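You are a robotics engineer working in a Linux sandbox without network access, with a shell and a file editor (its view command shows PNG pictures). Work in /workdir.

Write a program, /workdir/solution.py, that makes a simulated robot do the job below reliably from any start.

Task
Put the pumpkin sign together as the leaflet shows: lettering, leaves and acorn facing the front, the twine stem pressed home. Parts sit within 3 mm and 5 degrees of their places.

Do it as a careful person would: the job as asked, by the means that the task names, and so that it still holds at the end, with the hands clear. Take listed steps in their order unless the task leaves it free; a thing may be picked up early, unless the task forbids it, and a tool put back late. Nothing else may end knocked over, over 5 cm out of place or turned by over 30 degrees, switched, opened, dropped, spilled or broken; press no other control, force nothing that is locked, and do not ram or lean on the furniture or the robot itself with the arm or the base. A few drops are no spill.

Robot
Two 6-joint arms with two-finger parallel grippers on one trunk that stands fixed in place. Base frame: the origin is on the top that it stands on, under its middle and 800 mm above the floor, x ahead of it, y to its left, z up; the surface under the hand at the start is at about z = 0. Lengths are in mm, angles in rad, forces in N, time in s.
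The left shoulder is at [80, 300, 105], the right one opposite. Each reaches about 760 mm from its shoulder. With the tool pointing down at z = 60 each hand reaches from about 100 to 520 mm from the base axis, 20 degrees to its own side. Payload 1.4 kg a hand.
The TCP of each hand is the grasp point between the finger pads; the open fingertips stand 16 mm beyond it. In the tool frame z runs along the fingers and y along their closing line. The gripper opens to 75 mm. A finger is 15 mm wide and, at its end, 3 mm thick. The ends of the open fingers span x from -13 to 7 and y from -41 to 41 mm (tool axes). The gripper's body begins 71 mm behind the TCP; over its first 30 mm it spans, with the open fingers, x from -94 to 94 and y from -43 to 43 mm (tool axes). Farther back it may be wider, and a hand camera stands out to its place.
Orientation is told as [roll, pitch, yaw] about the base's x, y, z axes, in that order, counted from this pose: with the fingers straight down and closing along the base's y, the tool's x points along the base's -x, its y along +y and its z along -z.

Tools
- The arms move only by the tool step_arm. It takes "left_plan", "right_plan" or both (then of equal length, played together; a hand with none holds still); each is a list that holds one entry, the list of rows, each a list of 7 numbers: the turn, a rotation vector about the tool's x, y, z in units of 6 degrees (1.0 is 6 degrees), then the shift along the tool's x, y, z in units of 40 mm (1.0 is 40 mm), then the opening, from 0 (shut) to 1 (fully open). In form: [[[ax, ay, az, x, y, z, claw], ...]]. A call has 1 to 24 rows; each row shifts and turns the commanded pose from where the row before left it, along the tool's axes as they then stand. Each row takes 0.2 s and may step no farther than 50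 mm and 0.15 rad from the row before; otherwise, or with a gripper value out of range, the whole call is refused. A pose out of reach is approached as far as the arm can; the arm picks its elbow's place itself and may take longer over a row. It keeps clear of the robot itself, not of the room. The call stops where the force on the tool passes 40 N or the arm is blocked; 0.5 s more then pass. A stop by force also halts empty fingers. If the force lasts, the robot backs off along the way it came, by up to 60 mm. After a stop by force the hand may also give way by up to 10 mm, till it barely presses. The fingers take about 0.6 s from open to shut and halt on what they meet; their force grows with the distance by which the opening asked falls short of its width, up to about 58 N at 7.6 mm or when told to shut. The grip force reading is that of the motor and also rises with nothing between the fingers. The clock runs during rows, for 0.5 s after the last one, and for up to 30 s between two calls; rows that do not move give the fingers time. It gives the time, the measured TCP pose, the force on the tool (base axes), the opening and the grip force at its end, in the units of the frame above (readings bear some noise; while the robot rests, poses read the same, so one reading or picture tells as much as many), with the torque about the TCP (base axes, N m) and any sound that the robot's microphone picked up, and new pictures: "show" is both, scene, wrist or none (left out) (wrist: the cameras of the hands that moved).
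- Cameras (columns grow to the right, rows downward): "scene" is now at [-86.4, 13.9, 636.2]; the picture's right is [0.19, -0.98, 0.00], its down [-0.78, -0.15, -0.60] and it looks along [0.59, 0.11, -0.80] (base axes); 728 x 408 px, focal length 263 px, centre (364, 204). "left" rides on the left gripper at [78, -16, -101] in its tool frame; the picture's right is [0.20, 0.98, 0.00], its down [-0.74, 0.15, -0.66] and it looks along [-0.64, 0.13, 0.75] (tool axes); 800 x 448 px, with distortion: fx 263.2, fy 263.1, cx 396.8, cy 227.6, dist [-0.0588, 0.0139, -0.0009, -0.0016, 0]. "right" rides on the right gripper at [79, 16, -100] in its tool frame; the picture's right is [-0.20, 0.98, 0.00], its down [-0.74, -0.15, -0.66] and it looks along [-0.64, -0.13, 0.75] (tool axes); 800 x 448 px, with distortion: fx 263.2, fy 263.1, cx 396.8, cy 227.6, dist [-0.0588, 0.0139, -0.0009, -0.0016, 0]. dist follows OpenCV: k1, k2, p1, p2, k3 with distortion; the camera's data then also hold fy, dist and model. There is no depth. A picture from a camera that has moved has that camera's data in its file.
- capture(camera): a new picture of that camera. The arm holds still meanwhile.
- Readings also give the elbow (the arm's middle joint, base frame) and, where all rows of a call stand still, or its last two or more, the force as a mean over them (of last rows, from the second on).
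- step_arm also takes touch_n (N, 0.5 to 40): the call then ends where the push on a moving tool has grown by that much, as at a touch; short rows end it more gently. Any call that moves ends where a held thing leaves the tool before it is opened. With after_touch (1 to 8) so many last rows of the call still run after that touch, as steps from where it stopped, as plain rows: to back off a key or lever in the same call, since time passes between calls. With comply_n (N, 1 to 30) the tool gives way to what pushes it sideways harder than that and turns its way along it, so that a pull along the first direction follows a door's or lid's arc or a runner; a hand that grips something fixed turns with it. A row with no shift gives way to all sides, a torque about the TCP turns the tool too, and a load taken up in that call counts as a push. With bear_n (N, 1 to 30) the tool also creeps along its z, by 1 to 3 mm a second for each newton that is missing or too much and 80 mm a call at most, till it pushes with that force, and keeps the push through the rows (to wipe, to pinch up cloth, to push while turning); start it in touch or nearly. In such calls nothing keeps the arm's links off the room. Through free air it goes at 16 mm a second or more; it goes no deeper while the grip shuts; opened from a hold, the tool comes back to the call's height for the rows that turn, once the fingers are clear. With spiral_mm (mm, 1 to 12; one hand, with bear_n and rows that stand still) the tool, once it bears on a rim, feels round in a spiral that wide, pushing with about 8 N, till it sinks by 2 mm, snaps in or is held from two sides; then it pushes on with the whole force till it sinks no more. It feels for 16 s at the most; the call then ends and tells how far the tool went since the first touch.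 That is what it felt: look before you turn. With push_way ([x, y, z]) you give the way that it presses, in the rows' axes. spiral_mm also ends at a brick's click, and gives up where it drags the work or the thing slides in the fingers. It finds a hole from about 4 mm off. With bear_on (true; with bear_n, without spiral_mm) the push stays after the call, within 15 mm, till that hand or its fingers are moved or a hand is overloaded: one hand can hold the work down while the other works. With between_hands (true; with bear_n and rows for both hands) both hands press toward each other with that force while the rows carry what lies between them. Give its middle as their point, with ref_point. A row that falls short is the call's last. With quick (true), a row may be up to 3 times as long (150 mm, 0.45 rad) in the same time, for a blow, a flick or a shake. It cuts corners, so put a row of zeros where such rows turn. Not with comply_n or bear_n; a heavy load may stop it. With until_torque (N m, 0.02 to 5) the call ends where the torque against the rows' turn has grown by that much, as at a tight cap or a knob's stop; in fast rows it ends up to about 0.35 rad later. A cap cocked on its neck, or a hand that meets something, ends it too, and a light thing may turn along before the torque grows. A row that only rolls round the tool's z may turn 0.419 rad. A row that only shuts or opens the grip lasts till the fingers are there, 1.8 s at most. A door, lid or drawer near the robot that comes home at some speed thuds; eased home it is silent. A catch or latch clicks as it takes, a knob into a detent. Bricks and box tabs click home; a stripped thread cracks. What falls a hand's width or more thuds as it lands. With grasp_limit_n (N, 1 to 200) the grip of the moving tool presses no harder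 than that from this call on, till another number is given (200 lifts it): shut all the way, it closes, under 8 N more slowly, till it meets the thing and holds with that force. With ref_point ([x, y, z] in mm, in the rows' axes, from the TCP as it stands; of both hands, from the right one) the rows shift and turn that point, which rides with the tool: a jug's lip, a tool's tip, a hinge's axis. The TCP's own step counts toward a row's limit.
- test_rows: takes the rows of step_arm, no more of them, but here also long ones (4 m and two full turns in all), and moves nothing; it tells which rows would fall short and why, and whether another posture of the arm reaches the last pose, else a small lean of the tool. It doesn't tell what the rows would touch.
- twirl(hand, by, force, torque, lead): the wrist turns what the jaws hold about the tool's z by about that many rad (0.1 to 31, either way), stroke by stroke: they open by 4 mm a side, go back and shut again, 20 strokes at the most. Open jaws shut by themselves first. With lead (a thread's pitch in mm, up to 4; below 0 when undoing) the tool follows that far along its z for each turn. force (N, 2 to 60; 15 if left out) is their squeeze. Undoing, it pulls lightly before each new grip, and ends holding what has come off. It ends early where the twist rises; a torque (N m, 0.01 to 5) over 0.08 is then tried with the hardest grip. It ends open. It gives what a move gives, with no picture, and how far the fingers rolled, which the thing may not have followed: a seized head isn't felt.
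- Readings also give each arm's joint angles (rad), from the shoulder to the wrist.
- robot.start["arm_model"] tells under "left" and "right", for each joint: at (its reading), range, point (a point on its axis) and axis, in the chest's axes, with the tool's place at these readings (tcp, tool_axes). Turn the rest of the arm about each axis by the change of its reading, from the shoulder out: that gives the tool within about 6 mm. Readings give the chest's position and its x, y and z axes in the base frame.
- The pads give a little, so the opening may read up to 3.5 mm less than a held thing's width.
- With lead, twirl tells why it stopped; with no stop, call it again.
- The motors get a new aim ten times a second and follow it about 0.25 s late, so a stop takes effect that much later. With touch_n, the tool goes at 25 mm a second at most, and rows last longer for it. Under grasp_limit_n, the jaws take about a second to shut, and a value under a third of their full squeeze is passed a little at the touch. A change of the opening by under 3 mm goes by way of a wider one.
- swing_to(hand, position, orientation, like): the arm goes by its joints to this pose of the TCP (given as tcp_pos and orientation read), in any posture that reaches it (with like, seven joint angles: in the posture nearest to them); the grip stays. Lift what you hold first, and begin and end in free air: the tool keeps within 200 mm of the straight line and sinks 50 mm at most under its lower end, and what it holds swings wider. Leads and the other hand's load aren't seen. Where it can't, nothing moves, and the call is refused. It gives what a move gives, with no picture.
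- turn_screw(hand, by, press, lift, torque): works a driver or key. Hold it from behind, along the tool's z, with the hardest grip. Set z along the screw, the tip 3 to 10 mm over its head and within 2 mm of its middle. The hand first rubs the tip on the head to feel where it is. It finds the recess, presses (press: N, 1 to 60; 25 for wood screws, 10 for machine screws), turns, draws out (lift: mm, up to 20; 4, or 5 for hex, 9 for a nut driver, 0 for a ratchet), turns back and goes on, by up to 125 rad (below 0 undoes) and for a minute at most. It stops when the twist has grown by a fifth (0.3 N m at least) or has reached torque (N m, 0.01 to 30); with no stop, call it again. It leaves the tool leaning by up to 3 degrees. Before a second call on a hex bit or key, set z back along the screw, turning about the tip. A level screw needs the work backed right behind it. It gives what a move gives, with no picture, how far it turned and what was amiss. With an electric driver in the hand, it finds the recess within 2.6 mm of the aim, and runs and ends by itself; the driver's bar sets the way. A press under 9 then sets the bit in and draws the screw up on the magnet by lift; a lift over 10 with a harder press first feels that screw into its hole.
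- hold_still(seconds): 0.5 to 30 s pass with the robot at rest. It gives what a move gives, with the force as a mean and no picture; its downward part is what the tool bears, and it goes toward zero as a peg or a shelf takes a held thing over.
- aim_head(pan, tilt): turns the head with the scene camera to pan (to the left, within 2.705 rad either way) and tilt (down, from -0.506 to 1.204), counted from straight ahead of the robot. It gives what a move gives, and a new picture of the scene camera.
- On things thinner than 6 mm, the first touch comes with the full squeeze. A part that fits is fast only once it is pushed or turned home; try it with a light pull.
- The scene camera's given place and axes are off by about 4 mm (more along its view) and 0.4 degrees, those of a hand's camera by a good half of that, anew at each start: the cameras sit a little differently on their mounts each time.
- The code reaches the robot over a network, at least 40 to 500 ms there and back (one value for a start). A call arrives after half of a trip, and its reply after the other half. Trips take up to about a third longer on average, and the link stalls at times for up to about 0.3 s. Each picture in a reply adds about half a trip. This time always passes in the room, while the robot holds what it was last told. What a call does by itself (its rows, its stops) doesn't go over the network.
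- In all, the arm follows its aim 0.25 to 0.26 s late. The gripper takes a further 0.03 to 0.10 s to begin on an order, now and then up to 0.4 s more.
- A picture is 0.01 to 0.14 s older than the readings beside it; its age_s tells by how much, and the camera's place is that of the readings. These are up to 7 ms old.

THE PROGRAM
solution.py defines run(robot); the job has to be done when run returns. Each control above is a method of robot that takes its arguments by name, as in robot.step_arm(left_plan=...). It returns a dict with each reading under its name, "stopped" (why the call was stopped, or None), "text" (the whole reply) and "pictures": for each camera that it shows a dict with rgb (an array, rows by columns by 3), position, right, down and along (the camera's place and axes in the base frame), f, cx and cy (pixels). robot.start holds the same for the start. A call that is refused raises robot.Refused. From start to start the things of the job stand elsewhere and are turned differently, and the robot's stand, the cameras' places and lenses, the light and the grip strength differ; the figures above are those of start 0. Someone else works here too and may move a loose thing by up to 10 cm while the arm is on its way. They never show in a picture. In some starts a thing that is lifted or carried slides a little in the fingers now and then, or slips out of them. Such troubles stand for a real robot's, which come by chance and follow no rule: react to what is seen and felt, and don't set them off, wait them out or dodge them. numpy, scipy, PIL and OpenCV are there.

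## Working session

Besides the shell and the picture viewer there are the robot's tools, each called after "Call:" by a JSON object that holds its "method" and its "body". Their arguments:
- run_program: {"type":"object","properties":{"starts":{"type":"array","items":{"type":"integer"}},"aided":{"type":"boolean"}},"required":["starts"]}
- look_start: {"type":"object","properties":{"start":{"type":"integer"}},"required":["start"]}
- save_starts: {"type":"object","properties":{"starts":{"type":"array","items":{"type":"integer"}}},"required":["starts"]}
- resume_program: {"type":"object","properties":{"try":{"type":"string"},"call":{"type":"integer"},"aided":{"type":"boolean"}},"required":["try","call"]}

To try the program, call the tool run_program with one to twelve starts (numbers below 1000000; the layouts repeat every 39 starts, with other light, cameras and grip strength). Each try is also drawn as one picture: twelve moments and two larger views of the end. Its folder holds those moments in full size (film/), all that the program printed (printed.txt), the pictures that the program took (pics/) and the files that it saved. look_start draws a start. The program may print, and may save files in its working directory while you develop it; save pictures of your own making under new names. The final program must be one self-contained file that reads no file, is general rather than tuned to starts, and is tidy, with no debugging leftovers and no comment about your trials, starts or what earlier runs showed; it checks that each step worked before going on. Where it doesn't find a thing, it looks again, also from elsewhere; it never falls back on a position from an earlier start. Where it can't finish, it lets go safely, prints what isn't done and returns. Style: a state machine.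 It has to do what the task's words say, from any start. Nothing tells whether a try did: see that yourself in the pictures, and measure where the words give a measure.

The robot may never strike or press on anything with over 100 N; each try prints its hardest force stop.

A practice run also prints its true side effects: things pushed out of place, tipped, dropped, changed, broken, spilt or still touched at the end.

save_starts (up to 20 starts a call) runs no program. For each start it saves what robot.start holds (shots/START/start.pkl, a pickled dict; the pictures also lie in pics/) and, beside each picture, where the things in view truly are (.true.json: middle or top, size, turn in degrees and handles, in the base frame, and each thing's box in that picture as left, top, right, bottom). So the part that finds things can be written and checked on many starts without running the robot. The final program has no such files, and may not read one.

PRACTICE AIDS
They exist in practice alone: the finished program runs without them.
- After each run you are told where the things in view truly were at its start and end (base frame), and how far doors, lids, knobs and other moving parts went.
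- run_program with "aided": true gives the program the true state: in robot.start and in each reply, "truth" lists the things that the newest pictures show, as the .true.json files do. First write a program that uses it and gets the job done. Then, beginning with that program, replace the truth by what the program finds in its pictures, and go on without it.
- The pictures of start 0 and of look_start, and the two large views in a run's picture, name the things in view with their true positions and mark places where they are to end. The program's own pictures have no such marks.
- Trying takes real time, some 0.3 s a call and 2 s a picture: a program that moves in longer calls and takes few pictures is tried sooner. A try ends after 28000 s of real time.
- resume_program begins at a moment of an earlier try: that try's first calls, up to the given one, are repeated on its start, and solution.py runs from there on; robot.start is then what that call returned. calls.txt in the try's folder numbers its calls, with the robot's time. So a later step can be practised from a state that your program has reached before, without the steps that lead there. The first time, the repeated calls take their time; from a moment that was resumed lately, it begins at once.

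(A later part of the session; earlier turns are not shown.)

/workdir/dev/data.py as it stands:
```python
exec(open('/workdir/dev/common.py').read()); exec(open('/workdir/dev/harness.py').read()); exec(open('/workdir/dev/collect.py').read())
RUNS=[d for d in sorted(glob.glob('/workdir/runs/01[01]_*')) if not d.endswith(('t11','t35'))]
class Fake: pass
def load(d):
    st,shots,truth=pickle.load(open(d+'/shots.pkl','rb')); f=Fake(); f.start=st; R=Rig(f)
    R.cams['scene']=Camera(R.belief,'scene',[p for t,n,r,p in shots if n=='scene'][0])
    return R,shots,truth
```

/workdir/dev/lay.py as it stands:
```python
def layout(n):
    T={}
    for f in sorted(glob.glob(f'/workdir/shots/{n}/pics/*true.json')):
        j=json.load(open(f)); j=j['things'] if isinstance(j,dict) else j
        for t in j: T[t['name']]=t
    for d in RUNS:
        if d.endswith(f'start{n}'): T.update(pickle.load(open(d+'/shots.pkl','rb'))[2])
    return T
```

```bash
cd /workdir && cat src/80*.py src/85*.py src/90*.py
```

```text
# ---------------------------------------------------------------- looking about

STOWED = np.array([0.6, -0.55, 1.45, 1.3, 0, 0])
TILT = 0.97


class Eyes:
    """Takes the cameras to where they see things, and keeps the belief up to date."""

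    def __init__(self, robot, belief, room):
        self.robot, self.belief, self.room, self.things = robot, belief, room, room.things
        self.hands = {arm: Camera(belief, arm.name, robot.start["pictures"][arm.name], arm) for arm in room.arms}
        self.head = None

    def aim_head(self, pan=0.0, tilt=TILT):
        self.head = Camera(self.belief, "scene", self.robot.aim_head(pan=pan, tilt=tilt)["pictures"]["scene"])

    def look(self, arm=None):
        """A picture from a hand or, without one, from the head, checked against all known things."""
        reply = self.robot.hold_still(seconds=0.5)
        for each in self.room.arms:
            each.read(reply)
        camera = self.hands[arm] if arm else self.head
        view = View(camera, self.robot.capture(camera=camera.name)["pictures"][camera.name], self.room)
        for thing in self.things.values():
            near = np.linalg.norm(thing.middle() - camera.pose()[:3, 3]) < 260
            if thing.known and (near or thing.name not in TRIMMINGS):
                view.follow(thing)
        for thing in view.missed:
            if thing.parent is None and thing.name not in TRIMMINGS:
                view.discover(thing, self.near(view, thing, carry(thing.pose(), HABITS[thing.name].anchor), 130)[:2])
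        return view

    @staticmethod
    def near(view, thing, place, within):
        """The spots of the thing's colour on rays that pass near a place."""
        spots, eye = view.spots(thing, 20), view.camera.pose()[:3, 3]
        return spots[np.linalg.norm(np.cross(unit(spots - eye), place - eye), axis=1) < within]

    def stow(self, arm):
        posture = STOWED * (arm.side, 1, 1, 1, 1, 1)
        if np.abs(arm.joints() - posture).max() > 0.1:
            self.room.travel(arm, posture)

    def station(self, arm, target, distance, side, about=(), floor=0):
        """Takes a hand's camera to where it sees target from that side. Tells whether it could."""
        for posture in self.room.vantages(self.hands[arm], target, distance, np.array(side), about, floor)[:4]:
            path = self.room.route(arm, posture)
            if path:
                arm.follow(path)
                return True
        return False

    def visit(self, target, distance, side, about=()):
        """A view of target from the nearer hand that is free, or None."""
        for arm in sorted(self.room.arms, key=lambda arm: arm.side * (40 - target[1])):
            if not arm.load:
                if not self.room.other(arm).load:
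                    self.stow(self.room.other(arm))
                floor = 0 if all(thing.known for thing in self.things.values()) else 55
                if self.station(arm, target, distance, side, about, floor):
                    return self.look(arm)
        return None

    def overviews(self):
        """Views of the whole work place: from the head, then from the hands, ever farther afield."""
        for arm in self.room.arms:
            if not arm.load:
                self.stow(arm)
        yield self.look()
        tray = self.things["tray"]
        middle = tray.middle() if tray.known else np.array([300, -150, 0])
        for offset, side in (((70, 0, 0), (-0.2, 0, 1)), ((120, -140, 0), (-0.3, 0.3, 1)), ((40, 170, 0), (-0.2, 0, 1)),
                             ((-110, 0, 0), (0, 0.4, 1)), ((220, -90, 0), (-0.4, -0.4, 1)),
                             ((60, 420, 0), (-0.4, -0.2, 1)), ((0, -190, 0), (-0.4, -0.3, 1))):
            view = self.visit(middle + offset, 320, side, (tray,))
            if view:
                yield view

    def find(self, thing):
        """Looks for a thing all over the work place."""
        thing.known, tried = False, []
        for view in self.overviews():
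            if thing.name not in TRIMMINGS:
                if view.discover(thing, view.spots(thing, 3)):
                    return
                continue
            leads = []
            for spot in view.spots(thing, 5):
                for sighting, _, _ in view.guesses(thing, [spot], 4)[:1]:
                    place = carry(view.camera.pose() @ sighting.pose, HABITS[thing.name].anchor)
                    if sighting.rating > 0.02 * sighting.length and sighting.share > 0.4:
                        leads.append((sighting.rating / sighting.length, place))
            for _, place in sorted(leads, key=lambda lead: -lead[0])[:2]:
                if all(np.linalg.norm((place - other)[:2]) > 25 for other in tried):
                    tried.append(place)
                    if self.inspect(thing, place):
                        return
        raise Trouble(f"the {thing.name} is not to be seen")

    def inspect(self, thing, place):
        """Takes close-ups of a place until two in a row agree on how the thing lies there."""
        thing.known, misses = False, 0
        log("inspect", thing.name, place)
        for side in (-0.6, 0, 1), (-0.4, -0.7, 1), (-0.4, 0.7, 1), (0.1, 0, 1), (-1.2, 0, 1):
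            before = thing.pose() if thing.known else None
            view = self.visit(place, 175, side, (thing, self.things["tray"]))
            if view is None:
                continue
            if before is None:
                view.discover(thing, self.near(view, thing, place, 80)[:2])
            if thing not in view.seen:
                misses += 1
                if misses > 2 * thing.known + 2:
                    break
            elif before is not None and np.linalg.norm(carry(before, thing.shape.middle) - thing.middle()) < 12:
                return True
            else:
                place = thing.middle()
        thing.known = False
        return False


# ---------------------------------------------------------------- handling

class Hands:
    """Picks parts up, passes them over, sets them down and fits them."""

    def __init__(self, room, eyes):
        self.room, self.eyes = room, eyes

    def reach(self, arm, T):
        self.room.travel(arm, arm.kinematics.inverse(T))

    def expect(self, arm, part):
        """Looks at the part through that hand's camera; it has to be there."""
        for _ in range(2):
            if part in self.eyes.look(arm).seen:
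                return
        raise Lost(part)

    def take(self, arm, part, grasp):
        """Closes in on the part, correcting by sight, and shuts the fingers on it."""
        planned = part.pose()
        arm.grip(grasp.opening)
        self.reach(arm, planned @ grasp.reach() @ shift(z=-APPROACH))
        for back in APPROACH, 20:
            arm.settle(part.pose() @ grasp.reach() @ shift(z=-back), within=2)
            self.expect(arm, part)
            if np.linalg.norm(carry(planned, part.shape.middle) - part.middle()) > 15:
                raise Trouble(f"the {part.name} has moved")
        arm.settle(part.pose() @ grasp.reach() @ shift(z=-7), within=1.5, slack=Z)
        arm.settle(part.pose() @ grasp.reach(), within=1.2)
        arm.grip(0)
        log("take", arm.name, part.name, "width", arm.width, "miss", step_between(part.pose() @ grasp.reach(), arm.pose()))
        if not max(grasp.width - 6, 0.6) < arm.width < grasp.width + 5:
            arm.grip(grasp.opening)
            self.back_off(arm)
            raise Lost(part)

    def hold(self, arm, part, grasp):
        """Notes that the part now rides in this hand."""
        part.restart(inv(grasp.pose), sigmas_about(grasp.pose, (1.5, 1, 1.5), 0.05), arm)
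        part.play = sigmas_about(grasp.pose, (2.5, 1, 2.5), (0.08, 0.15, 0.08))
        arm.exert(carry(part.local, part.shape.middle), WEIGHTS[part.name])
        arm.load, arm.grasp = part, grasp._replace(swivel=0, opening=min(grasp.opening, grasp.width + 24))

    def back_off(self, arm):
        arm.slide(arm.pose() @ shift(z=-APPROACH))

    def let_go(self, arm):
        """Takes the strain out of the arm and opens the fingers."""
        arm.exert(np.zeros(3), 0)
        arm.lead = np.zeros(6)
        arm.slide(arm.pose())
        arm.grip(arm.grasp.opening)
        arm.load = None

    def pick(self, arm, part, grasp):
        self.eyes.stow(self.room.other(arm))
        self.take(arm, part, grasp)
        self.hold(arm, part, grasp)
        start = arm.pose()
        for height in np.arange(0, RISE[part.name] + 9, 8):
            arm.slide(shift(z=height) @ start)
            arm.trim(shift(z=height) @ start)
        log("lifted", (arm.pose() - start)[:3, 3], arm.force, arm.width)
        self.expect(arm, part)

    def hand_over(self, giver, grasp, T):
        part, taker = giver.load, self.room.other(giver)
        self.eyes.stow(taker)
        self.reach(giver, T @ inv(part.local))
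        giver.settle(T @ inv(part.local), within=2)
        self.expect(giver, part)
        self.take(taker, part, grasp)
        self.let_go(giver)
        self.hold(taker, part, grasp)
        self.back_off(giver)
        self.expect(taker, part)
        self.eyes.look(giver)
        self.eyes.stow(giver)

    def set_down(self, arm, T):
        """Puts what the hand holds on the table, at T."""
        part = arm.load
        self.reach(arm, shift(z=RISE[part.name]) @ T @ inv(part.local))
        arm.settle(shift(z=RISE[part.name]) @ T @ inv(part.local), within=2)
        self.eyes.look(arm)
        arm.settle(shift(z=7) @ T @ inv(part.local), part.local[:3, 3], 2)
        arm.slide(shift(z=-3) @ T @ inv(part.local), 0.1)
        arm.exert(arm.effort[0], -1.0)
        arm.slide(shift(z=-3) @ T @ inv(part.local), 0.1)
        log("set down", step_between(T, part.pose()), arm.force)
        self.let_go(arm)
        habit = HABITS[part.name]
        T = nearest_stance(T, part.pose(), habit.anchor)
        part.restart(T, habit.looseness(T, 4, 0.06))
        part.play = habit.looseness(T, 6, 0.12)
        self.back_off(arm)
        self.eyes.look(arm)

    def fit(self, arm, host, seat):
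        """Puts the held part's peg or tab into the host, where it comes to rest at seat."""
        part, watcher = arm.load, self.room.other(arm)
        depth = TAB if part.name == "board" else PEG
        tip = np.zeros(3) if part.name == "board" else -PEG * Z

        def tool(height):
            return host.pose() @ shift(z=height) @ seat @ inv(part.local)

        def offset():
            return carry(part.seen_from(host)[0], tip) - carry(seat, tip)

        self.eyes.stow(watcher)
        self.reach(arm, tool(depth + 22))
        arm.settle(tool(depth + 22), within=2)
        self.expect(arm, part)
        arm.bound_for = arm.kinematics.inverse(np.array([tool(0), tool(0) @ shift(z=-APPROACH)]))
        mouth = carry(host.pose() @ seat, tip + (depth + 5) * Z)
        watcher.grip(0)
        watched = self.eyes.station(watcher, mouth, 200 if part.name == "board" else 135, (-1, 0, 0.5), (host, part))
        arm.bound_for = ()
        log("watched", watched, self.eyes.hands[watcher].pose()[:3, 3] - mouth)
        for attempt in range(5):
            for height in (12, 5, 4, 4)[attempt > 0:]:
                self.eyes.look(watcher)
                self.eyes.look(arm)
                log("hover", offset(), step_between(seat, part.seen_from(host)[0])[3:])
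                if height < 5 and np.linalg.norm(offset()[:2]) < 0.8:
                    break
                arm.settle(tool(depth + height), carry(part.local, tip), 0.7, Z)
            for height in np.arange(depth + 1, depth - 12, -3):
                arm.slide(tool(height))
                log("  down", height, offset(), arm.force)
                arm.trim(tool(height))
            arm.shake(1, 0.002)
            part.loosen(part.play / 9)
            self.eyes.look(watcher)
            log("after", offset())
            if offset()[2] < depth - 4:
                break
        else:
            raise Trouble(f"the {part.name} does not go in")
        for height in np.arange(depth - 12, -5, -4):
            arm.slide(tool(height))
            log("  in", height, offset(), arm.force)
        self.eyes.look(watcher)
        log("bottom", offset(), step_between(seat, part.seen_from(host)[0])[3:])
        for force in (4, 8, 12, 16, 22) if part.name == "stem" else (4, 7):
            arm.exert(carry(part.local, tip), -force)
            arm.slide(tool(0))
            log("  push", force, offset(), arm.force)
            part.loosen(part.play / 9)
            self.eyes.look(watcher)
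            log("pressed", offset(), step_between(seat, part.seen_from(host)[0])[3:])
            if offset()[2] < 0.7 and force > 4:
                break
        self.let_go(arm)
        part.play = sigmas_about(frame(p=tip + depth / 2 * Z), (1, 1, 3), (0.04, 0.04, 0.2 if tip.any() else 0.02))
        part.restart(seat, part.play / 4, host)
        self.back_off(arm)
        self.eyes.look(watcher)
        self.eyes.look(arm)
        log("fitted", part.name, step_between(seat, part.local))


# ---------------------------------------------------------------- the job

SHAPES = {"tray": TRAY, "foot": FOOT, "rest": REST, "board": BOARD, "leaf spray": LEAF_SPRAY,
          "acorn spray": ACORN_SPRAY, "stem": STEM, "leaflet": LEAFLET}
ORDER = "board", "stem", "acorn spray", "leaf spray"


class Job:
    """The state machine. Each state does one step and returns the next state."""

    def __init__(self, robot):
        belief = Belief()
        self.arms = [Arm(robot, belief, name) for name in ("left", "right")]
        self.things = {name: Thing(belief, name, shape) for name, shape in SHAPES.items()}
        self.room = Room(self.arms, self.things, np.random.default_rng(0))
        self.eyes = Eyes(robot, belief, self.room)
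        self.hands = Hands(self.room, self.eyes)
        self.site, self.part, self.done = None, None, set()

    def run(self, first=None):
        state, troubles = first or self.wake, 0
        while state:
            checkpoint(self, state)
            try:
                state = state()
            except Trouble as trouble:
                print(trouble)
                log("TROUBLE", trouble)
                troubles += 1
                state = self.choose if troubles < 1 else None

    def wake(self):
        self.eyes.aim_head()
        for arm in self.arms:
            arm.follow(arm.way_up() + [STOWED * (arm.side, 1, 1, 1, 1, 1)])
            self.eyes.look(arm).check_fingers()
            arm.grip(0)
        return self.survey

    def survey(self):
        things = self.things
        view = self.eyes.look()
        for name in "foot", "tray", "rest", "leaflet":
            if not things[name].known and not view.discover(things[name], view.spots(things[name], 3)):
                self.eyes.find(things[name])
        board = things["board"]
        board.play = sigmas((1, 0.5, 0.5), (0.04, 0.01, 0.01))
        board.restart(shift(z=REST_TOP - TAB), board.play, things["rest"])
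        board.known = True
        for name in TRIMMINGS:
            if not things[name].known:
                self.eyes.find(things[name])
        foot = things["foot"]
        sites = upright(np.arange(130, 400, 10), 0, 0, np.full(27, -math.pi / 2))
        gaps = box_gaps(carry(sites, FOOT.dots), *self.room.boxes((foot,))).min(1)
        self.site = sites[np.argmax(np.minimum(gaps, 25) - np.abs(sites[:, 0, 3] - 260) / 20)]
        return self.choose

    def goals(self, part):
        if part.name == "foot":
            return [self.site, self.site @ turned(2, math.pi)]
        return [self.host(part).pose() @ seat for seat in self.seats(part)]

    def host(self, part):
        return self.things["foot" if part.name == "board" else "board"]

    def seats(self, part):
        if part.name == "board":
            return [shift(z=FOOT_TOP - TAB) @ turned(2, math.pi * (self.things["foot"].pose()[0, 1] < 0))]
        turns = np.arange(24) * math.pi / 12 if part.name == "stem" else [0]
        return [shift(*HOLES[part.name]) @ turned(2, turn) for turn in turns]

    def choose(self):
        self.part = next((self.things[name] for name in ("foot", *ORDER) if name not in self.done), None)
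        if self.part is None:
            return self.finish
        return self.deliver if isinstance(self.part.parent, Arm) else self.fetch

    def fetch(self):
        part = self.part
        if not part.known:
            self.eyes.find(part)
        view = self.eyes.visit(part.middle(), 175 if part.name in TRIMMINGS else 260, (-0.5, 0, 1), (part, part.parent))
        if view is None or part not in view.seen:
            if part.name in TRIMMINGS and not self.eyes.inspect(part, part.middle()):
                self.eyes.find(part)
        pick = Planner(self.room, part, self.goals(part)).best_pick(part.pose())
        if pick is None:
            raise Trouble(f"no way to pick up the {part.name}")
        self.hands.pick(pick[0], part, pick[1])
        return self.deliver

    def deliver(self):
        part, arm = self.part, self.part.parent
        planner = Planner(self.room, part, self.goals(part))
        merits = planner.placing(arm, [arm.grasp])[:, 0]
        if merits.max() > 1:
            best = np.argmax(merits)
            if part.name == "foot":
                self.hands.set_down(arm, planner.goals[best])
            else:
                self.hands.fit(arm, self.host(part), self.seats(part)[best])
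            self.done.add(part.name)
            return self.choose
        for _, grasp, T in planner.meetings(arm, arm.grasp):
            self.hands.hand_over(arm, grasp, T)
            return self.deliver
        raise Trouble("no handover")

    def finish(self):
        for arm in self.arms:
            self.eyes.stow(arm)


def run(robot):
    Job(robot).run()
```

```bash
cd /workdir && ls runs/015_start12 runs/015_start12/film && cat runs/015_start12/log.txt | cut -c1-200 | tail -150; cat dev/r3.py dev/replay.py dev/show.py dev/calls.py
```

```text
runs/015_start12:
calls.txt
ck0_wake.bin
ck117_deliver.bin
ck221_choose.bin
ck221_fetch.bin
ck257_deliver.bin
ck309_choose.bin
ck309_fetch.bin
ck333_deliver.bin
ck37_choose.bin
ck37_fetch.bin
ck65_deliver.bin
ck79_choose.bin
ck79_fetch.bin
ck9_survey.bin
film
film.png
log.txt
looks.pkl
pics
printed.txt
solution.py

runs/015_start12/film:
00_0s.png
01_21s.png
02_42s.png
03_76s.png
04_94s.png
05_122s.png
06_158s.png
07_197s.png
08_250s.png
09_326s.png
10_402s.png
11_481s.png
  13  25 inspect leaf spray [ 280.06 -195.6    23.47]
  16  35    look 4 right tray:0.99/0.45/10.5 
  16  35    discover leaf spray 0.85 0.42 0.98 [ 264.47 -185.02   66.42] [ 0.   -0.01  1.  ]
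  19  43    look 5 right tray:0.98/0.59/2.3 foot:0.97/0.40/0.7 rest:0.85/0.44/1.8 leaf:0.89/0.22/1.7 leafl:0.98/0.48/4.7 
  22  50    look 6 scene tray:0.98/0.45/0.0 foot:1.00/0.55/0.1 rest:0.90/0.35/0.1 board:0.89/0.16/0.1 leafl:1.00/0.70/0.4 
  22  50 inspect acorn spray [ 370.94 -287.33   56.45]
  25  62    look 7 right tray:0.94/0.53/1.4 foot:0.98/0.29/1.6 leafl:0.99/0.81/2.0 
  25  62    discover acorn spray 0.88 0.51 1.0 [ 385.54 -316.78   22.58] [0.34 0.85 0.41]
  28  71    look 8 right tray:0.87/0.28/2.7 foot:0.97/0.36/3.1 rest:0.88/0.32/3.7 board:0.93/0.14/3.4 acorn:0.79/0.36/2.0 leafl:1.00/0.86/2.7 
  31  77    look 9 scene tray:0.99/0.46/0.0 foot:1.00/0.57/0.1 rest:0.93/0.35/0.1 board:0.88/0.15/0.1 leafl:1.00/0.69/0.2 
  31  77 inspect stem [ 380.95 -137.97   47.08]
  34  84    look 10 right tray:1.00/0.66/2.8 foot:0.95/0.49/3.3 rest:0.98/0.34/4.4 acorn:0.78/0.30/2.8 leafl:0.99/0.69/3.0 
  34  84    discover stem 0.95 0.51 1.0 [ 380.78 -138.98   47.  ] [-0. -0.  1.]
  37  89    look 11 right tray:0.99/0.65/1.1 acorn:0.76/0.42/1.2 stem:0.96/0.39/1.1 leafl:0.96/0.52/1.4 
  37  89 STATE choose None
  37  89 STATE fetch foot
  40  95    look 12 right tray:0.97/0.26/2.8 foot:0.83/0.56/3.7 rest:0.95/0.55/5.0 board:0.95/0.09/4.9 leafl:0.97/0.58/3.2 
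  48 112    look 13 left tray:0.97/0.24/10.7 foot:0.87/0.58/10.7 rest:0.97/0.41/10.8 board:0.81/0.11/12.3 stem:0.96/0.31/10.7 leafl:1.00/0.89/17.4 
  54 119    look 14 left tray:1.00/0.21/2.4 foot:0.94/0.57/2.1 rest:0.97/0.41/2.1 board:0.87/0.20/2.0 stem:0.94/0.26/2.4 
  59 127 take left foot width 29.4 miss [ 0.74 -0.25 -0.19  0.    0.   -0.  ]
  63 131 lifted [-1.13 -0.54 14.05] [ -1.1   0.7 -10.6] 29.4
  65 132    look 15 left tray:0.99/0.21/2.6 foot:0.98/0.52/1.0 rest:0.96/0.40/2.0 board:0.94/0.18/1.7 stem:0.98/0.23/2.3 
  65 132 STATE deliver foot
  71 142    look 16 left tray:0.93/0.20/2.6 foot:0.96/0.48/0.1 leafl:1.00/0.97/2.9 
  74 147 set down [ 2.72 -0.53  2.15  0.   -0.01 -0.01] [ 2.8 -3.5  9.6]
  79 153    look 17 left tray:0.91/0.21/2.3 foot:0.91/0.52/2.2 leafl:1.00/0.95/2.2 
  79 153 STATE choose foot
  79 153 STATE fetch board
  82 159    look 18 left tray:0.84/0.12/4.8 foot:1.00/0.76/6.0 rest:0.95/0.37/6.7 board:0.87/0.20/6.2 leafl:0.84/0.66/4.7 
  93 180    look 19 right rest:0.99/0.69/4.1 board:0.81/0.09/3.8 leafl:1.00/0.67/2.5 
  97 185    look 20 right rest:1.00/0.74/1.9 board:0.83/0.05/1.9 leafl:1.00/0.69/1.3 
 110 200 take right board width 17.7 miss [-0.13  0.55  0.64  0.   -0.    0.  ]
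 115 205 lifted [-0.47 -0.19 33.8 ] [ -6.3 -12.7  -8.4] 17.7
 117 207    look 21 right board:0.75/0.01/1.5 leafl:1.00/0.68/0.6 
 117 207 STATE deliver board
 122 215    look 22 right rest:0.95/0.55/3.4 board:0.74/0.01/0.4 leafl:0.97/0.74/3.0 
 123 218 watched False [-52.67 337.18 309.73]
 125 220    look 23 left  
 127 222    look 24 right rest:0.94/0.53/0.1 board:0.74/-0.00/0.2 leafl:0.97/0.75/0.3 
 127 222 hover [ 0.53 -0.63 40.46] [-0.   -0.01 -0.  ]
 136 231    look 25 left  
 138 233    look 26 right rest:0.90/0.52/2.0 board:0.72/-0.03/0.1 leafl:0.97/0.77/1.9 
 138 233 hover [ 1.06  0.77 31.22] [ 0.  0. -0.]
 143 238    look 27 left  
 145 240    look 28 right rest:0.91/0.54/1.3 board:0.73/-0.01/0.1 leafl:1.00/0.76/1.3 
 145 240 hover [ 0.61 -0.46 23.29] [-0. -0. -0.]
 146 242   down 21.0 [ 0.26 -0.59 20.34] [2.  0.6 0.6]
 147 243   down 18.0 [-0.12 -0.08 17.89] [1.2 0.6 1.1]
 148 244   down 15.0 [-0.23 -0.59 17.69] [ 1.8 -0.2  4.5]
 149 245   down 12.0 [-0.27 -0.34 17.3 ] [1.6 0.5 5.9]
 150 246   down 9.0 [-0.17 -0.33 17.  ] [ 0.1 -2.1  5.9]
 152 247    look 29 left  
 152 247 after [ 0.07  0.05 16.93]
 154 249    look 30 left  
 156 251    look 31 right rest:0.91/0.47/10.1 leafl:1.00/0.76/8.7 MISSED board
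 156 251 hover [ 1.13 -0.86  9.94] [-0.   -0.01 -0.  ]
 163 258    look 32 left  
 165 260    look 33 right rest:0.89/0.52/1.5 board:0.71/-0.01/0.2 leafl:1.00/0.78/1.3 
 165 260 hover [ 0.33 -0.02 24.05] [-0. -0.  0.]
 166 262   down 21.0 [-3.41  1.09 25.89] [1.9 1.7 0.5]
 167 263   down 18.0 [-2.17  1.26 23.06] [ 1.2  1.9 -0.1]
 168 264   down 15.0 [-2.04  0.16 21.85] [2.6 1.2 0.2]
 169 265   down 12.0 [-0.23  0.34 18.82] [0.6 0.9 2.2]
 170 266   down 9.0 [-0.42 -0.22 17.7 ] [1.  1.3 2.2]
 172 267    look 34 left  
 172 267 after [-0.44 -0.46 17.71]
 174 269    look 35 left  
 176 271    look 36 right rest:0.96/0.52/0.9 leafl:1.00/0.78/1.0 MISSED board
 176 271 hover [-0.2   0.06 17.73] [0. 0. 0.]
 187 282    look 37 left  
 189 284    look 38 right rest:0.92/0.57/1.3 board:0.72/-0.00/0.1 leafl:1.00/0.77/0.7 
 189 284 hover [-1.85  1.28 26.27] [ 0.  0. -0.]
 193 288    look 39 left  
 195 290    look 40 right rest:0.88/0.53/0.5 board:0.72/-0.01/0.0 leafl:1.00/0.77/0.5 
 195 290 hover [-0.23  0.37 23.44] [ 0. -0. -0.]
 196 292   down 21.0 [ 0.25  0.41 21.35] [1.1 1.5 0. ]
 197 293   down 18.0 [ 0.66 -0.16 17.59] [0.8 1.1 0.8]
 198 294   down 15.0 [ 1.    0.33 13.81] [0.5 2.9 0.3]
 199 295   down 12.0 [ 0.48  0.18 10.64] [3.8 3.3 2. ]
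 200 296   down 9.0 [0.3  0.14 8.35] [0.3 3.  0.9]
 202 298    look 41 left  
 202 298 after [0.4  0.14 8.35]
 203 299   in 8.0 [0.8  0.04 6.16] [1.2 3.1 0.2]
 204 300   in 4.0 [0.47 0.41 3.32] [2.9 3.3 2.6]
 205 301   in 0.0 [-0.21 -0.28  2.42] [1.6 1.6 2.4]
 206 302   in -4.0 [-2.71  0.53  1.46] [0.7 2.2 6. ]
 208 303    look 42 left  
 208 303 bottom [-2.81  0.53  1.46] [0.01 0.01 0.  ]
 209 306   push 4 [-1.54 -0.98  0.64] [0.2 0.8 6.4]
 211 307    look 43 left  
 211 307 pressed [-1.55 -0.89  0.64] [0.   0.01 0.  ]
 212 309   push 7 [-0.85 -0.89 -0.58] [1.4 2.8 8. ]
 214 310    look 44 left  
 214 310 pressed [-0.89 -1.21 -0.57] [0.   0.01 0.  ]
 219 316    look 45 left  
 221 318    look 46 right foot:0.98/0.51/0.9 rest:0.90/0.49/0.4 board:0.80/-0.01/1.4 leafl:1.00/0.77/0.7 
 221 318 fitted board [-0.27 -0.1   0.88 -0.01  0.01  0.01]
 221 318 STATE choose board
 221 318 STATE fetch stem
 224 325    look 47 right tray:1.00/0.82/1.2 rest:0.99/0.33/0.8 stem:0.87/0.46/1.0 leafl:0.99/0.78/1.0 
 232 341    look 48 left tray:0.89/0.21/3.6 board:0.96/0.09/1.8 stem:0.98/0.16/3.1 leafl:0.99/0.76/3.1 
 243 352    look 49 left tray:0.88/0.18/0.9 leaf:0.93/0.01/1.3 stem:0.98/0.12/0.6 leafl:1.00/0.76/0.5 
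 250 362 take left stem width 18.5 miss [ 0.24  0.45  0.32  0.    0.   -0.  ]
 255 367 lifted [ 1.98 -1.91 20.11] [ 9.6 -6.3 -0.1] 18.5
 257 368    look 50 left tray:0.94/0.32/1.9 leaf:0.95/0.01/1.8 stem:0.97/0.06/1.9 leafl:1.00/0.77/1.8 
 257 368 STATE deliver stem
 262 378    look 51 left tray:1.00/0.64/0.3 board:0.78/0.12/0.4 stem:0.99/0.15/0.2 leafl:1.00/0.66/0.4 
 263 381 watched False [ -55.56 -317.3   177.6 ]
 265 382    look 52 right  
 267 384    look 53 left tray:0.99/0.68/0.3 board:0.78/0.11/0.3 stem:0.98/0.15/0.1 leafl:1.00/0.65/0.3 
 267 384 hover [ 0.55 -1.72 38.72] [0.01 0.   0.01]
 275 393    look 54 right  
 277 394    look 55 left tray:0.98/0.69/1.3 board:0.85/0.14/0.9 stem:0.99/0.16/0.0 
 277 394 hover [ 0.04 -0.23 29.22] [-0. -0.  0.]
 282 400    look 56 right  
 284 401    look 57 left tray:0.98/0.66/1.0 board:0.84/0.13/0.6 stem:0.98/0.16/0.0 
 284 401 hover [-0.47 -0.48 22.7 ] [0. 0. 0.]
 285 403   down 19.0 [-1.    0.49 18.45] [ 0.2 -1.6  0.5]
 286 404   down 16.0 [-1.14  0.33 13.61] [-0.5 -1.6  0.2]
 287 406   down 13.0 [-0.62 -0.79 10.97] [ 3.5 -1.1  3.4]
 288 407   down 10.0 [-0.52 -0.2   7.97] [ 2.4 -0.6  3.1]
 289 408   down 7.0 [-0.35  0.8   4.96] [ 1.  -0.5  1.7]
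 291 409    look 58 right  
 291 409 after [-0.44  0.63  4.93]
 292 410   in 6.0 [-0.02 -0.46  3.92] [ 1.5 -0.2  1.6]
 293 411   in 2.0 [ 0.57 -0.72  2.25] [ 3.7 -2.5  4.5]
 294 412   in -2.0 [ 0.58 -1.36  1.26] [2.  1.2 5.9]
 296 414    look 59 right  
 296 414 bottom [ 0.58 -1.36  1.26] [-0.01  0.    0.  ]
 297 416   push 4 [-0.49 -0.61 -0.07] [ 2.2 -0.3  6.9]
 299 417    look 60 right  
 299 417 pressed [-0.49 -0.61 -0.07] [-0. -0.  0.]
 300 419   push 8 [-0.87  0.22 -1.16] [ 2.4  0.1 10.5]
 302 420    look 61 right  
 302 420 pressed [-0.87  0.32 -1.17] [ 0.   -0.01  0.01]
 307 427    look 62 right  
 309 428    look 63 left tray:0.98/0.49/3.2 board:0.84/0.14/1.4 stem:0.94/0.12/0.6 leafl:1.00/0.71/3.2 
 309 428 fitted stem [-0.05  0.05  0.86  0.    0.01  0.01]
 309 428 STATE choose stem
 309 428 STATE fetch acorn spray
 313 440    look 64 right tray:0.96/0.33/2.3 acorn:0.90/0.50/2.0 
 318 450    look 65 right tray:0.93/0.22/2.1 acorn:0.78/0.25/2.0 leafl:1.00/0.30/2.5 
 323 456    look 66 right tray:0.91/0.19/0.6 acorn:0.78/0.25/0.4 leafl:1.00/0.30/1.1 
 326 461 take right acorn spray width 3.9 miss [ 2.33 -2.01  0.54 -0.    0.01  0.  ]
 331 466 lifted [ 0.11  0.07 22.04] [-0.1  1.2 -2.9] 3.6
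 333 467    look 67 right tray:0.87/0.23/0.7 acorn:0.78/0.16/4.5 leafl:1.00/0.30/0.4 
 333 467 STATE deliver acorn spray
 339 477    look 68 right tray:1.00/0.35/2.1 foot:0.89/0.10/2.9 rest:0.98/0.56/4.9 leafl:0.99/0.61/4.1 MISSED acorn spray
 341 480    look 69 right tray:1.00/0.35/0.4 foot:0.79/0.09/0.3 rest:0.98/0.56/0.3 leafl:0.99/0.62/0.4 MISSED acorn spray
 341 480 TROUBLE the acorn spray is not where it should be
exec(open('/workdir/dev/replay.py').read()); exec(open('/workdir/dev/harness.py').read()); exec(open('/workdir/dev/data.py').read()); exec(open('/workdir/dev/lay.py').read())
job=Job(type("F",(),dict(start=pickle.load(open('/workdir/shots/0/start.pkl','rb'))))); R=job.room; TH=R.things
for a in job.arms: a.angles=STOWED*(a.side,1,1,1,1,1)
ST={73:resting((-0.64, 0.71, 0.3), 9),66:resting((0.34, 0.85, 0.41), 11),99:resting((0, -1, -0.16), 9.7)}; ST[63]=ST[66]; ST[37]=ST[73]
def setup(n):
    T=layout(n); P=truth_poses(T.values())
    if 'rest' not in P or 'tray' not in P: return
    P['board']=P['rest']@shift(z=7); P['leaf spray']=P['tray']@shift(-10,-60,25)
    for k,S in(('acorn spray',None),('twine stem',shift(z=11.6)@turned(0,1.635))):
        t=T[k]
        if t['tilt']<10: continue
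        S=ST[t['tilt']] if S is None else S; S=turned(2,math.radians(t['yaw'])-yaw_of(S))@S; sh=TH[NAMES[k]].shape
        P[NAMES[k]]=frame(p=(np.array(t['centre'])-carry(S,sh.middle))*(1,1,0))@S
    P.setdefault('leaflet',upright(450,0,3,-1.57)@turned(0,-LEAFLET_LEAN))
    for k,t in TH.items(): t.restart(P[k],sigmas(1,.01)); t.known=True
    return P
if __name__=='__main__':
  for n in map(int,sys.argv[1:]):
    P=setup(n)
    if not P: continue
    t0=time.time(); S=[]
    for x in range(130,400,10):
        F=upright(x,0,0,-math.pi/2); d=carry(F,FOOT.dots); S.append((min(box_gaps(d,*R.boxes((TH['foot'],TH['acorn spray']))).min(),25)-abs(x-260)/20,x,F))
    g,x,F=max(S,key=lambda s:s[0]); row='%d x%d g%.0f'%(n,x,g+abs(x-260)/20); B=F@shift(z=12)
    def G(name): return {'foot':[F,F@turned(2,math.pi)],'board':[B]}.get(name) or [B@shift(*HOLES[name])@turned(2,a) for a in(np.arange(12)*math.pi/6 if name=='stem' else [0])]
    def det(name,then):
        t=TH[name]; T=t.pose(); PL=Planner(R,t,G(name))
        d=PL.detour(PL.picking(T),T@turned(2,np.radians([s*a for a in(30,50,70,90) for s in(1,-1)])) if T[2,2]>.99 else R.parkings(t,[T],F),then or PL)
        if d: t.restart(d[2],sigmas(1,.01))
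        return ' D%s(%d %d %d)'%(d[0].name[0],*d[2][:2,3],np.degrees(rotvec(d[2][:3,:3]@T[:3,:3].T)[2])) if d else ' D-'
    for name in('acorn spray','stem'):
        t=TH[name]; PL=Planner(R,t,G(name),{TH['foot']:F,TH['board']:B}); pk=PL.best_pick(t.pose(),1.2)
        if not pk or box_gaps(carry(t.pose(),t.shape.dots),F@FOOT.boxes,FOOT.halves).min()<12: row+=' | early '+name[:2]+det(name,PL)
    for k,name in enumerate(('foot','board','stem','acorn spray','leaf spray')):
        t=TH[name]; PL=Planner(R,t,G(name)); pk=PL.best_pick(t.pose()); row+=' | %s'%name[:2]; T=t.pose()
        if (not pk or pk[0]<1.5) and name in TRIMMINGS:
            row+=' (%.1f)'%(pk[0] if pk else 0)+det(name,None); pk=PL.best_pick(t.pose())
        if pk:
            m,arm,g=pk; row+=' %s%.1f'%(arm.name[0],m)+('' if PL.placing(arm,[g]).max()>1 else '>')
        else: row+=' NONE'
        t.restart(G(name)[0],sigmas(1,.01))
    print(row,'%.0fs'%(time.time()-t0),flush=True)
exec(open('/workdir/dev/common.py').read())
import re
def log(*a): os.environ.get("V") and print(*a)
class Fake:
    Refused=Exception
    def __init__(s,start): s.start=start
_C={}
def looks(run):
    d=glob.glob('/workdir/runs/%s*'%run); assert len(d)==1,d
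    if d[0] not in _C:
        _C.clear(); s,L,c=pickle.load(open(d[0]+'/looks.pkl','rb'))
        if s is None: s=pickle.load(open(sorted(glob.glob('/workdir/runs/*_start%s/looks.pkl'%re.search(r'start(\d+)',d[0])[1]),key=lambda f:(pickle.load(open(f,'rb'))[0] is None,f))[0],'rb'))[0]
        _C[d[0]]=s,L,c
    return _C[d[0]]
def restore(run,n,state=None):
    start,L,calls=looks(run); s=L[n]; job=Job(Fake(start)); B=job.eyes.belief
    pic=dict(s['pic'],rgb=cv2.imdecode(s['jpg'],1)); st=L[state] if state is not None else s
    while len(B.cov)<len(s['cov']): job.eyes.head=Camera(B,'scene',pic if s['cam']=='scene' else start['pictures']['scene'])
    B.cov=s['cov'].astype(float); B.cov+=np.eye(len(B.cov))*1e-9
    for a,(an,of,sn,w) in zip(job.arms,s['arms']): a.angles,a.offsets,a.stance,a.width=an,of,sn,w
    by={a.name:a for a in job.arms}|job.things
    for k,(kn,p,loc,play) in st['things'].items():
        t=job.things[k]; t.known,t.parent,t.local,t.play=kn,by.get(p),loc,play
        if isinstance(t.parent,Arm): t.parent.load=t
    cam=job.eyes.head if s['cam']=='scene' else job.eyes.hands[by[s['cam']]]
    cam.local=s['camlocal']; view=View(cam,pic,job.room); cam.wood=s['wood']; cam.note_wood=lambda x:None; view=View(cam,pic,job.room)
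    return job,view,pic['rgb']
import io,zlib
def ck(run,call):
    f=glob.glob('/workdir/runs/%s*/ck%d_*.bin'%(run,call))[0]
    u=pickle.Unpickler(io.BytesIO(zlib.decompress(open(f,'rb').read()))); u.persistent_load=lambda k:None if k=='robot' else globals()[k]
    return u.load()[0]
exec(open('/workdir/dev/replay.py').read())
run=sys.argv[1]; ims=[]
for a in sys.argv[2:]:
    n,*rest=a.split(':'); job,view,rgb=restore(run,int(n))
    if rest:
        t=[t for k,t in job.things.items() if k.startswith(rest[0])][0]; z=float(rest[1]) if len(rest)>1 else 3
        im=draw(view,rgb,job.things.values(),z,carry(t.pose(),t.shape.middle*(t.name!='stem')*(len(rest)<3)),(800,448))
    else: im=cv2.resize(draw(view,rgb,job.things.values(),2),(800,448),interpolation=cv2.INTER_AREA)
    cv2.putText(im,a,(5,20),0,.6,(255,255,0),2); ims.append(im)
save(grid_(ims,2))
exec(open('/workdir/dev/replay.py').read())
start,L,calls=looks(sys.argv[1]); a,b=int(sys.argv[2]),int(sys.argv[3])
aim={h:read_T(start,h) for h in('left','right')}
for n,name,k,r in calls:
    for h in aim:
        if h+'_plan' in k:
            for row in k[h+'_plan'][0]: aim[h]=aim[h]@nudge(np.r_[np.array(row[3:6])*40,np.array(row[:3])*math.radians(6)])
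            if a<=n<=b:
                T=read_T(r,h); print(n,h[0],len(k[h+'_plan'][0]),'t%.1f'%r['t'],'pos',T[:3,3].round(1),'lag',(T-aim[h])[:3,3].round(1),np.degrees(T[:3,:3]@step_between(aim[h],T)[3:]).round(1),'F',r[h+'_wrist_force'],'w',r[h+'_width'],r['stopped'] or '')
```

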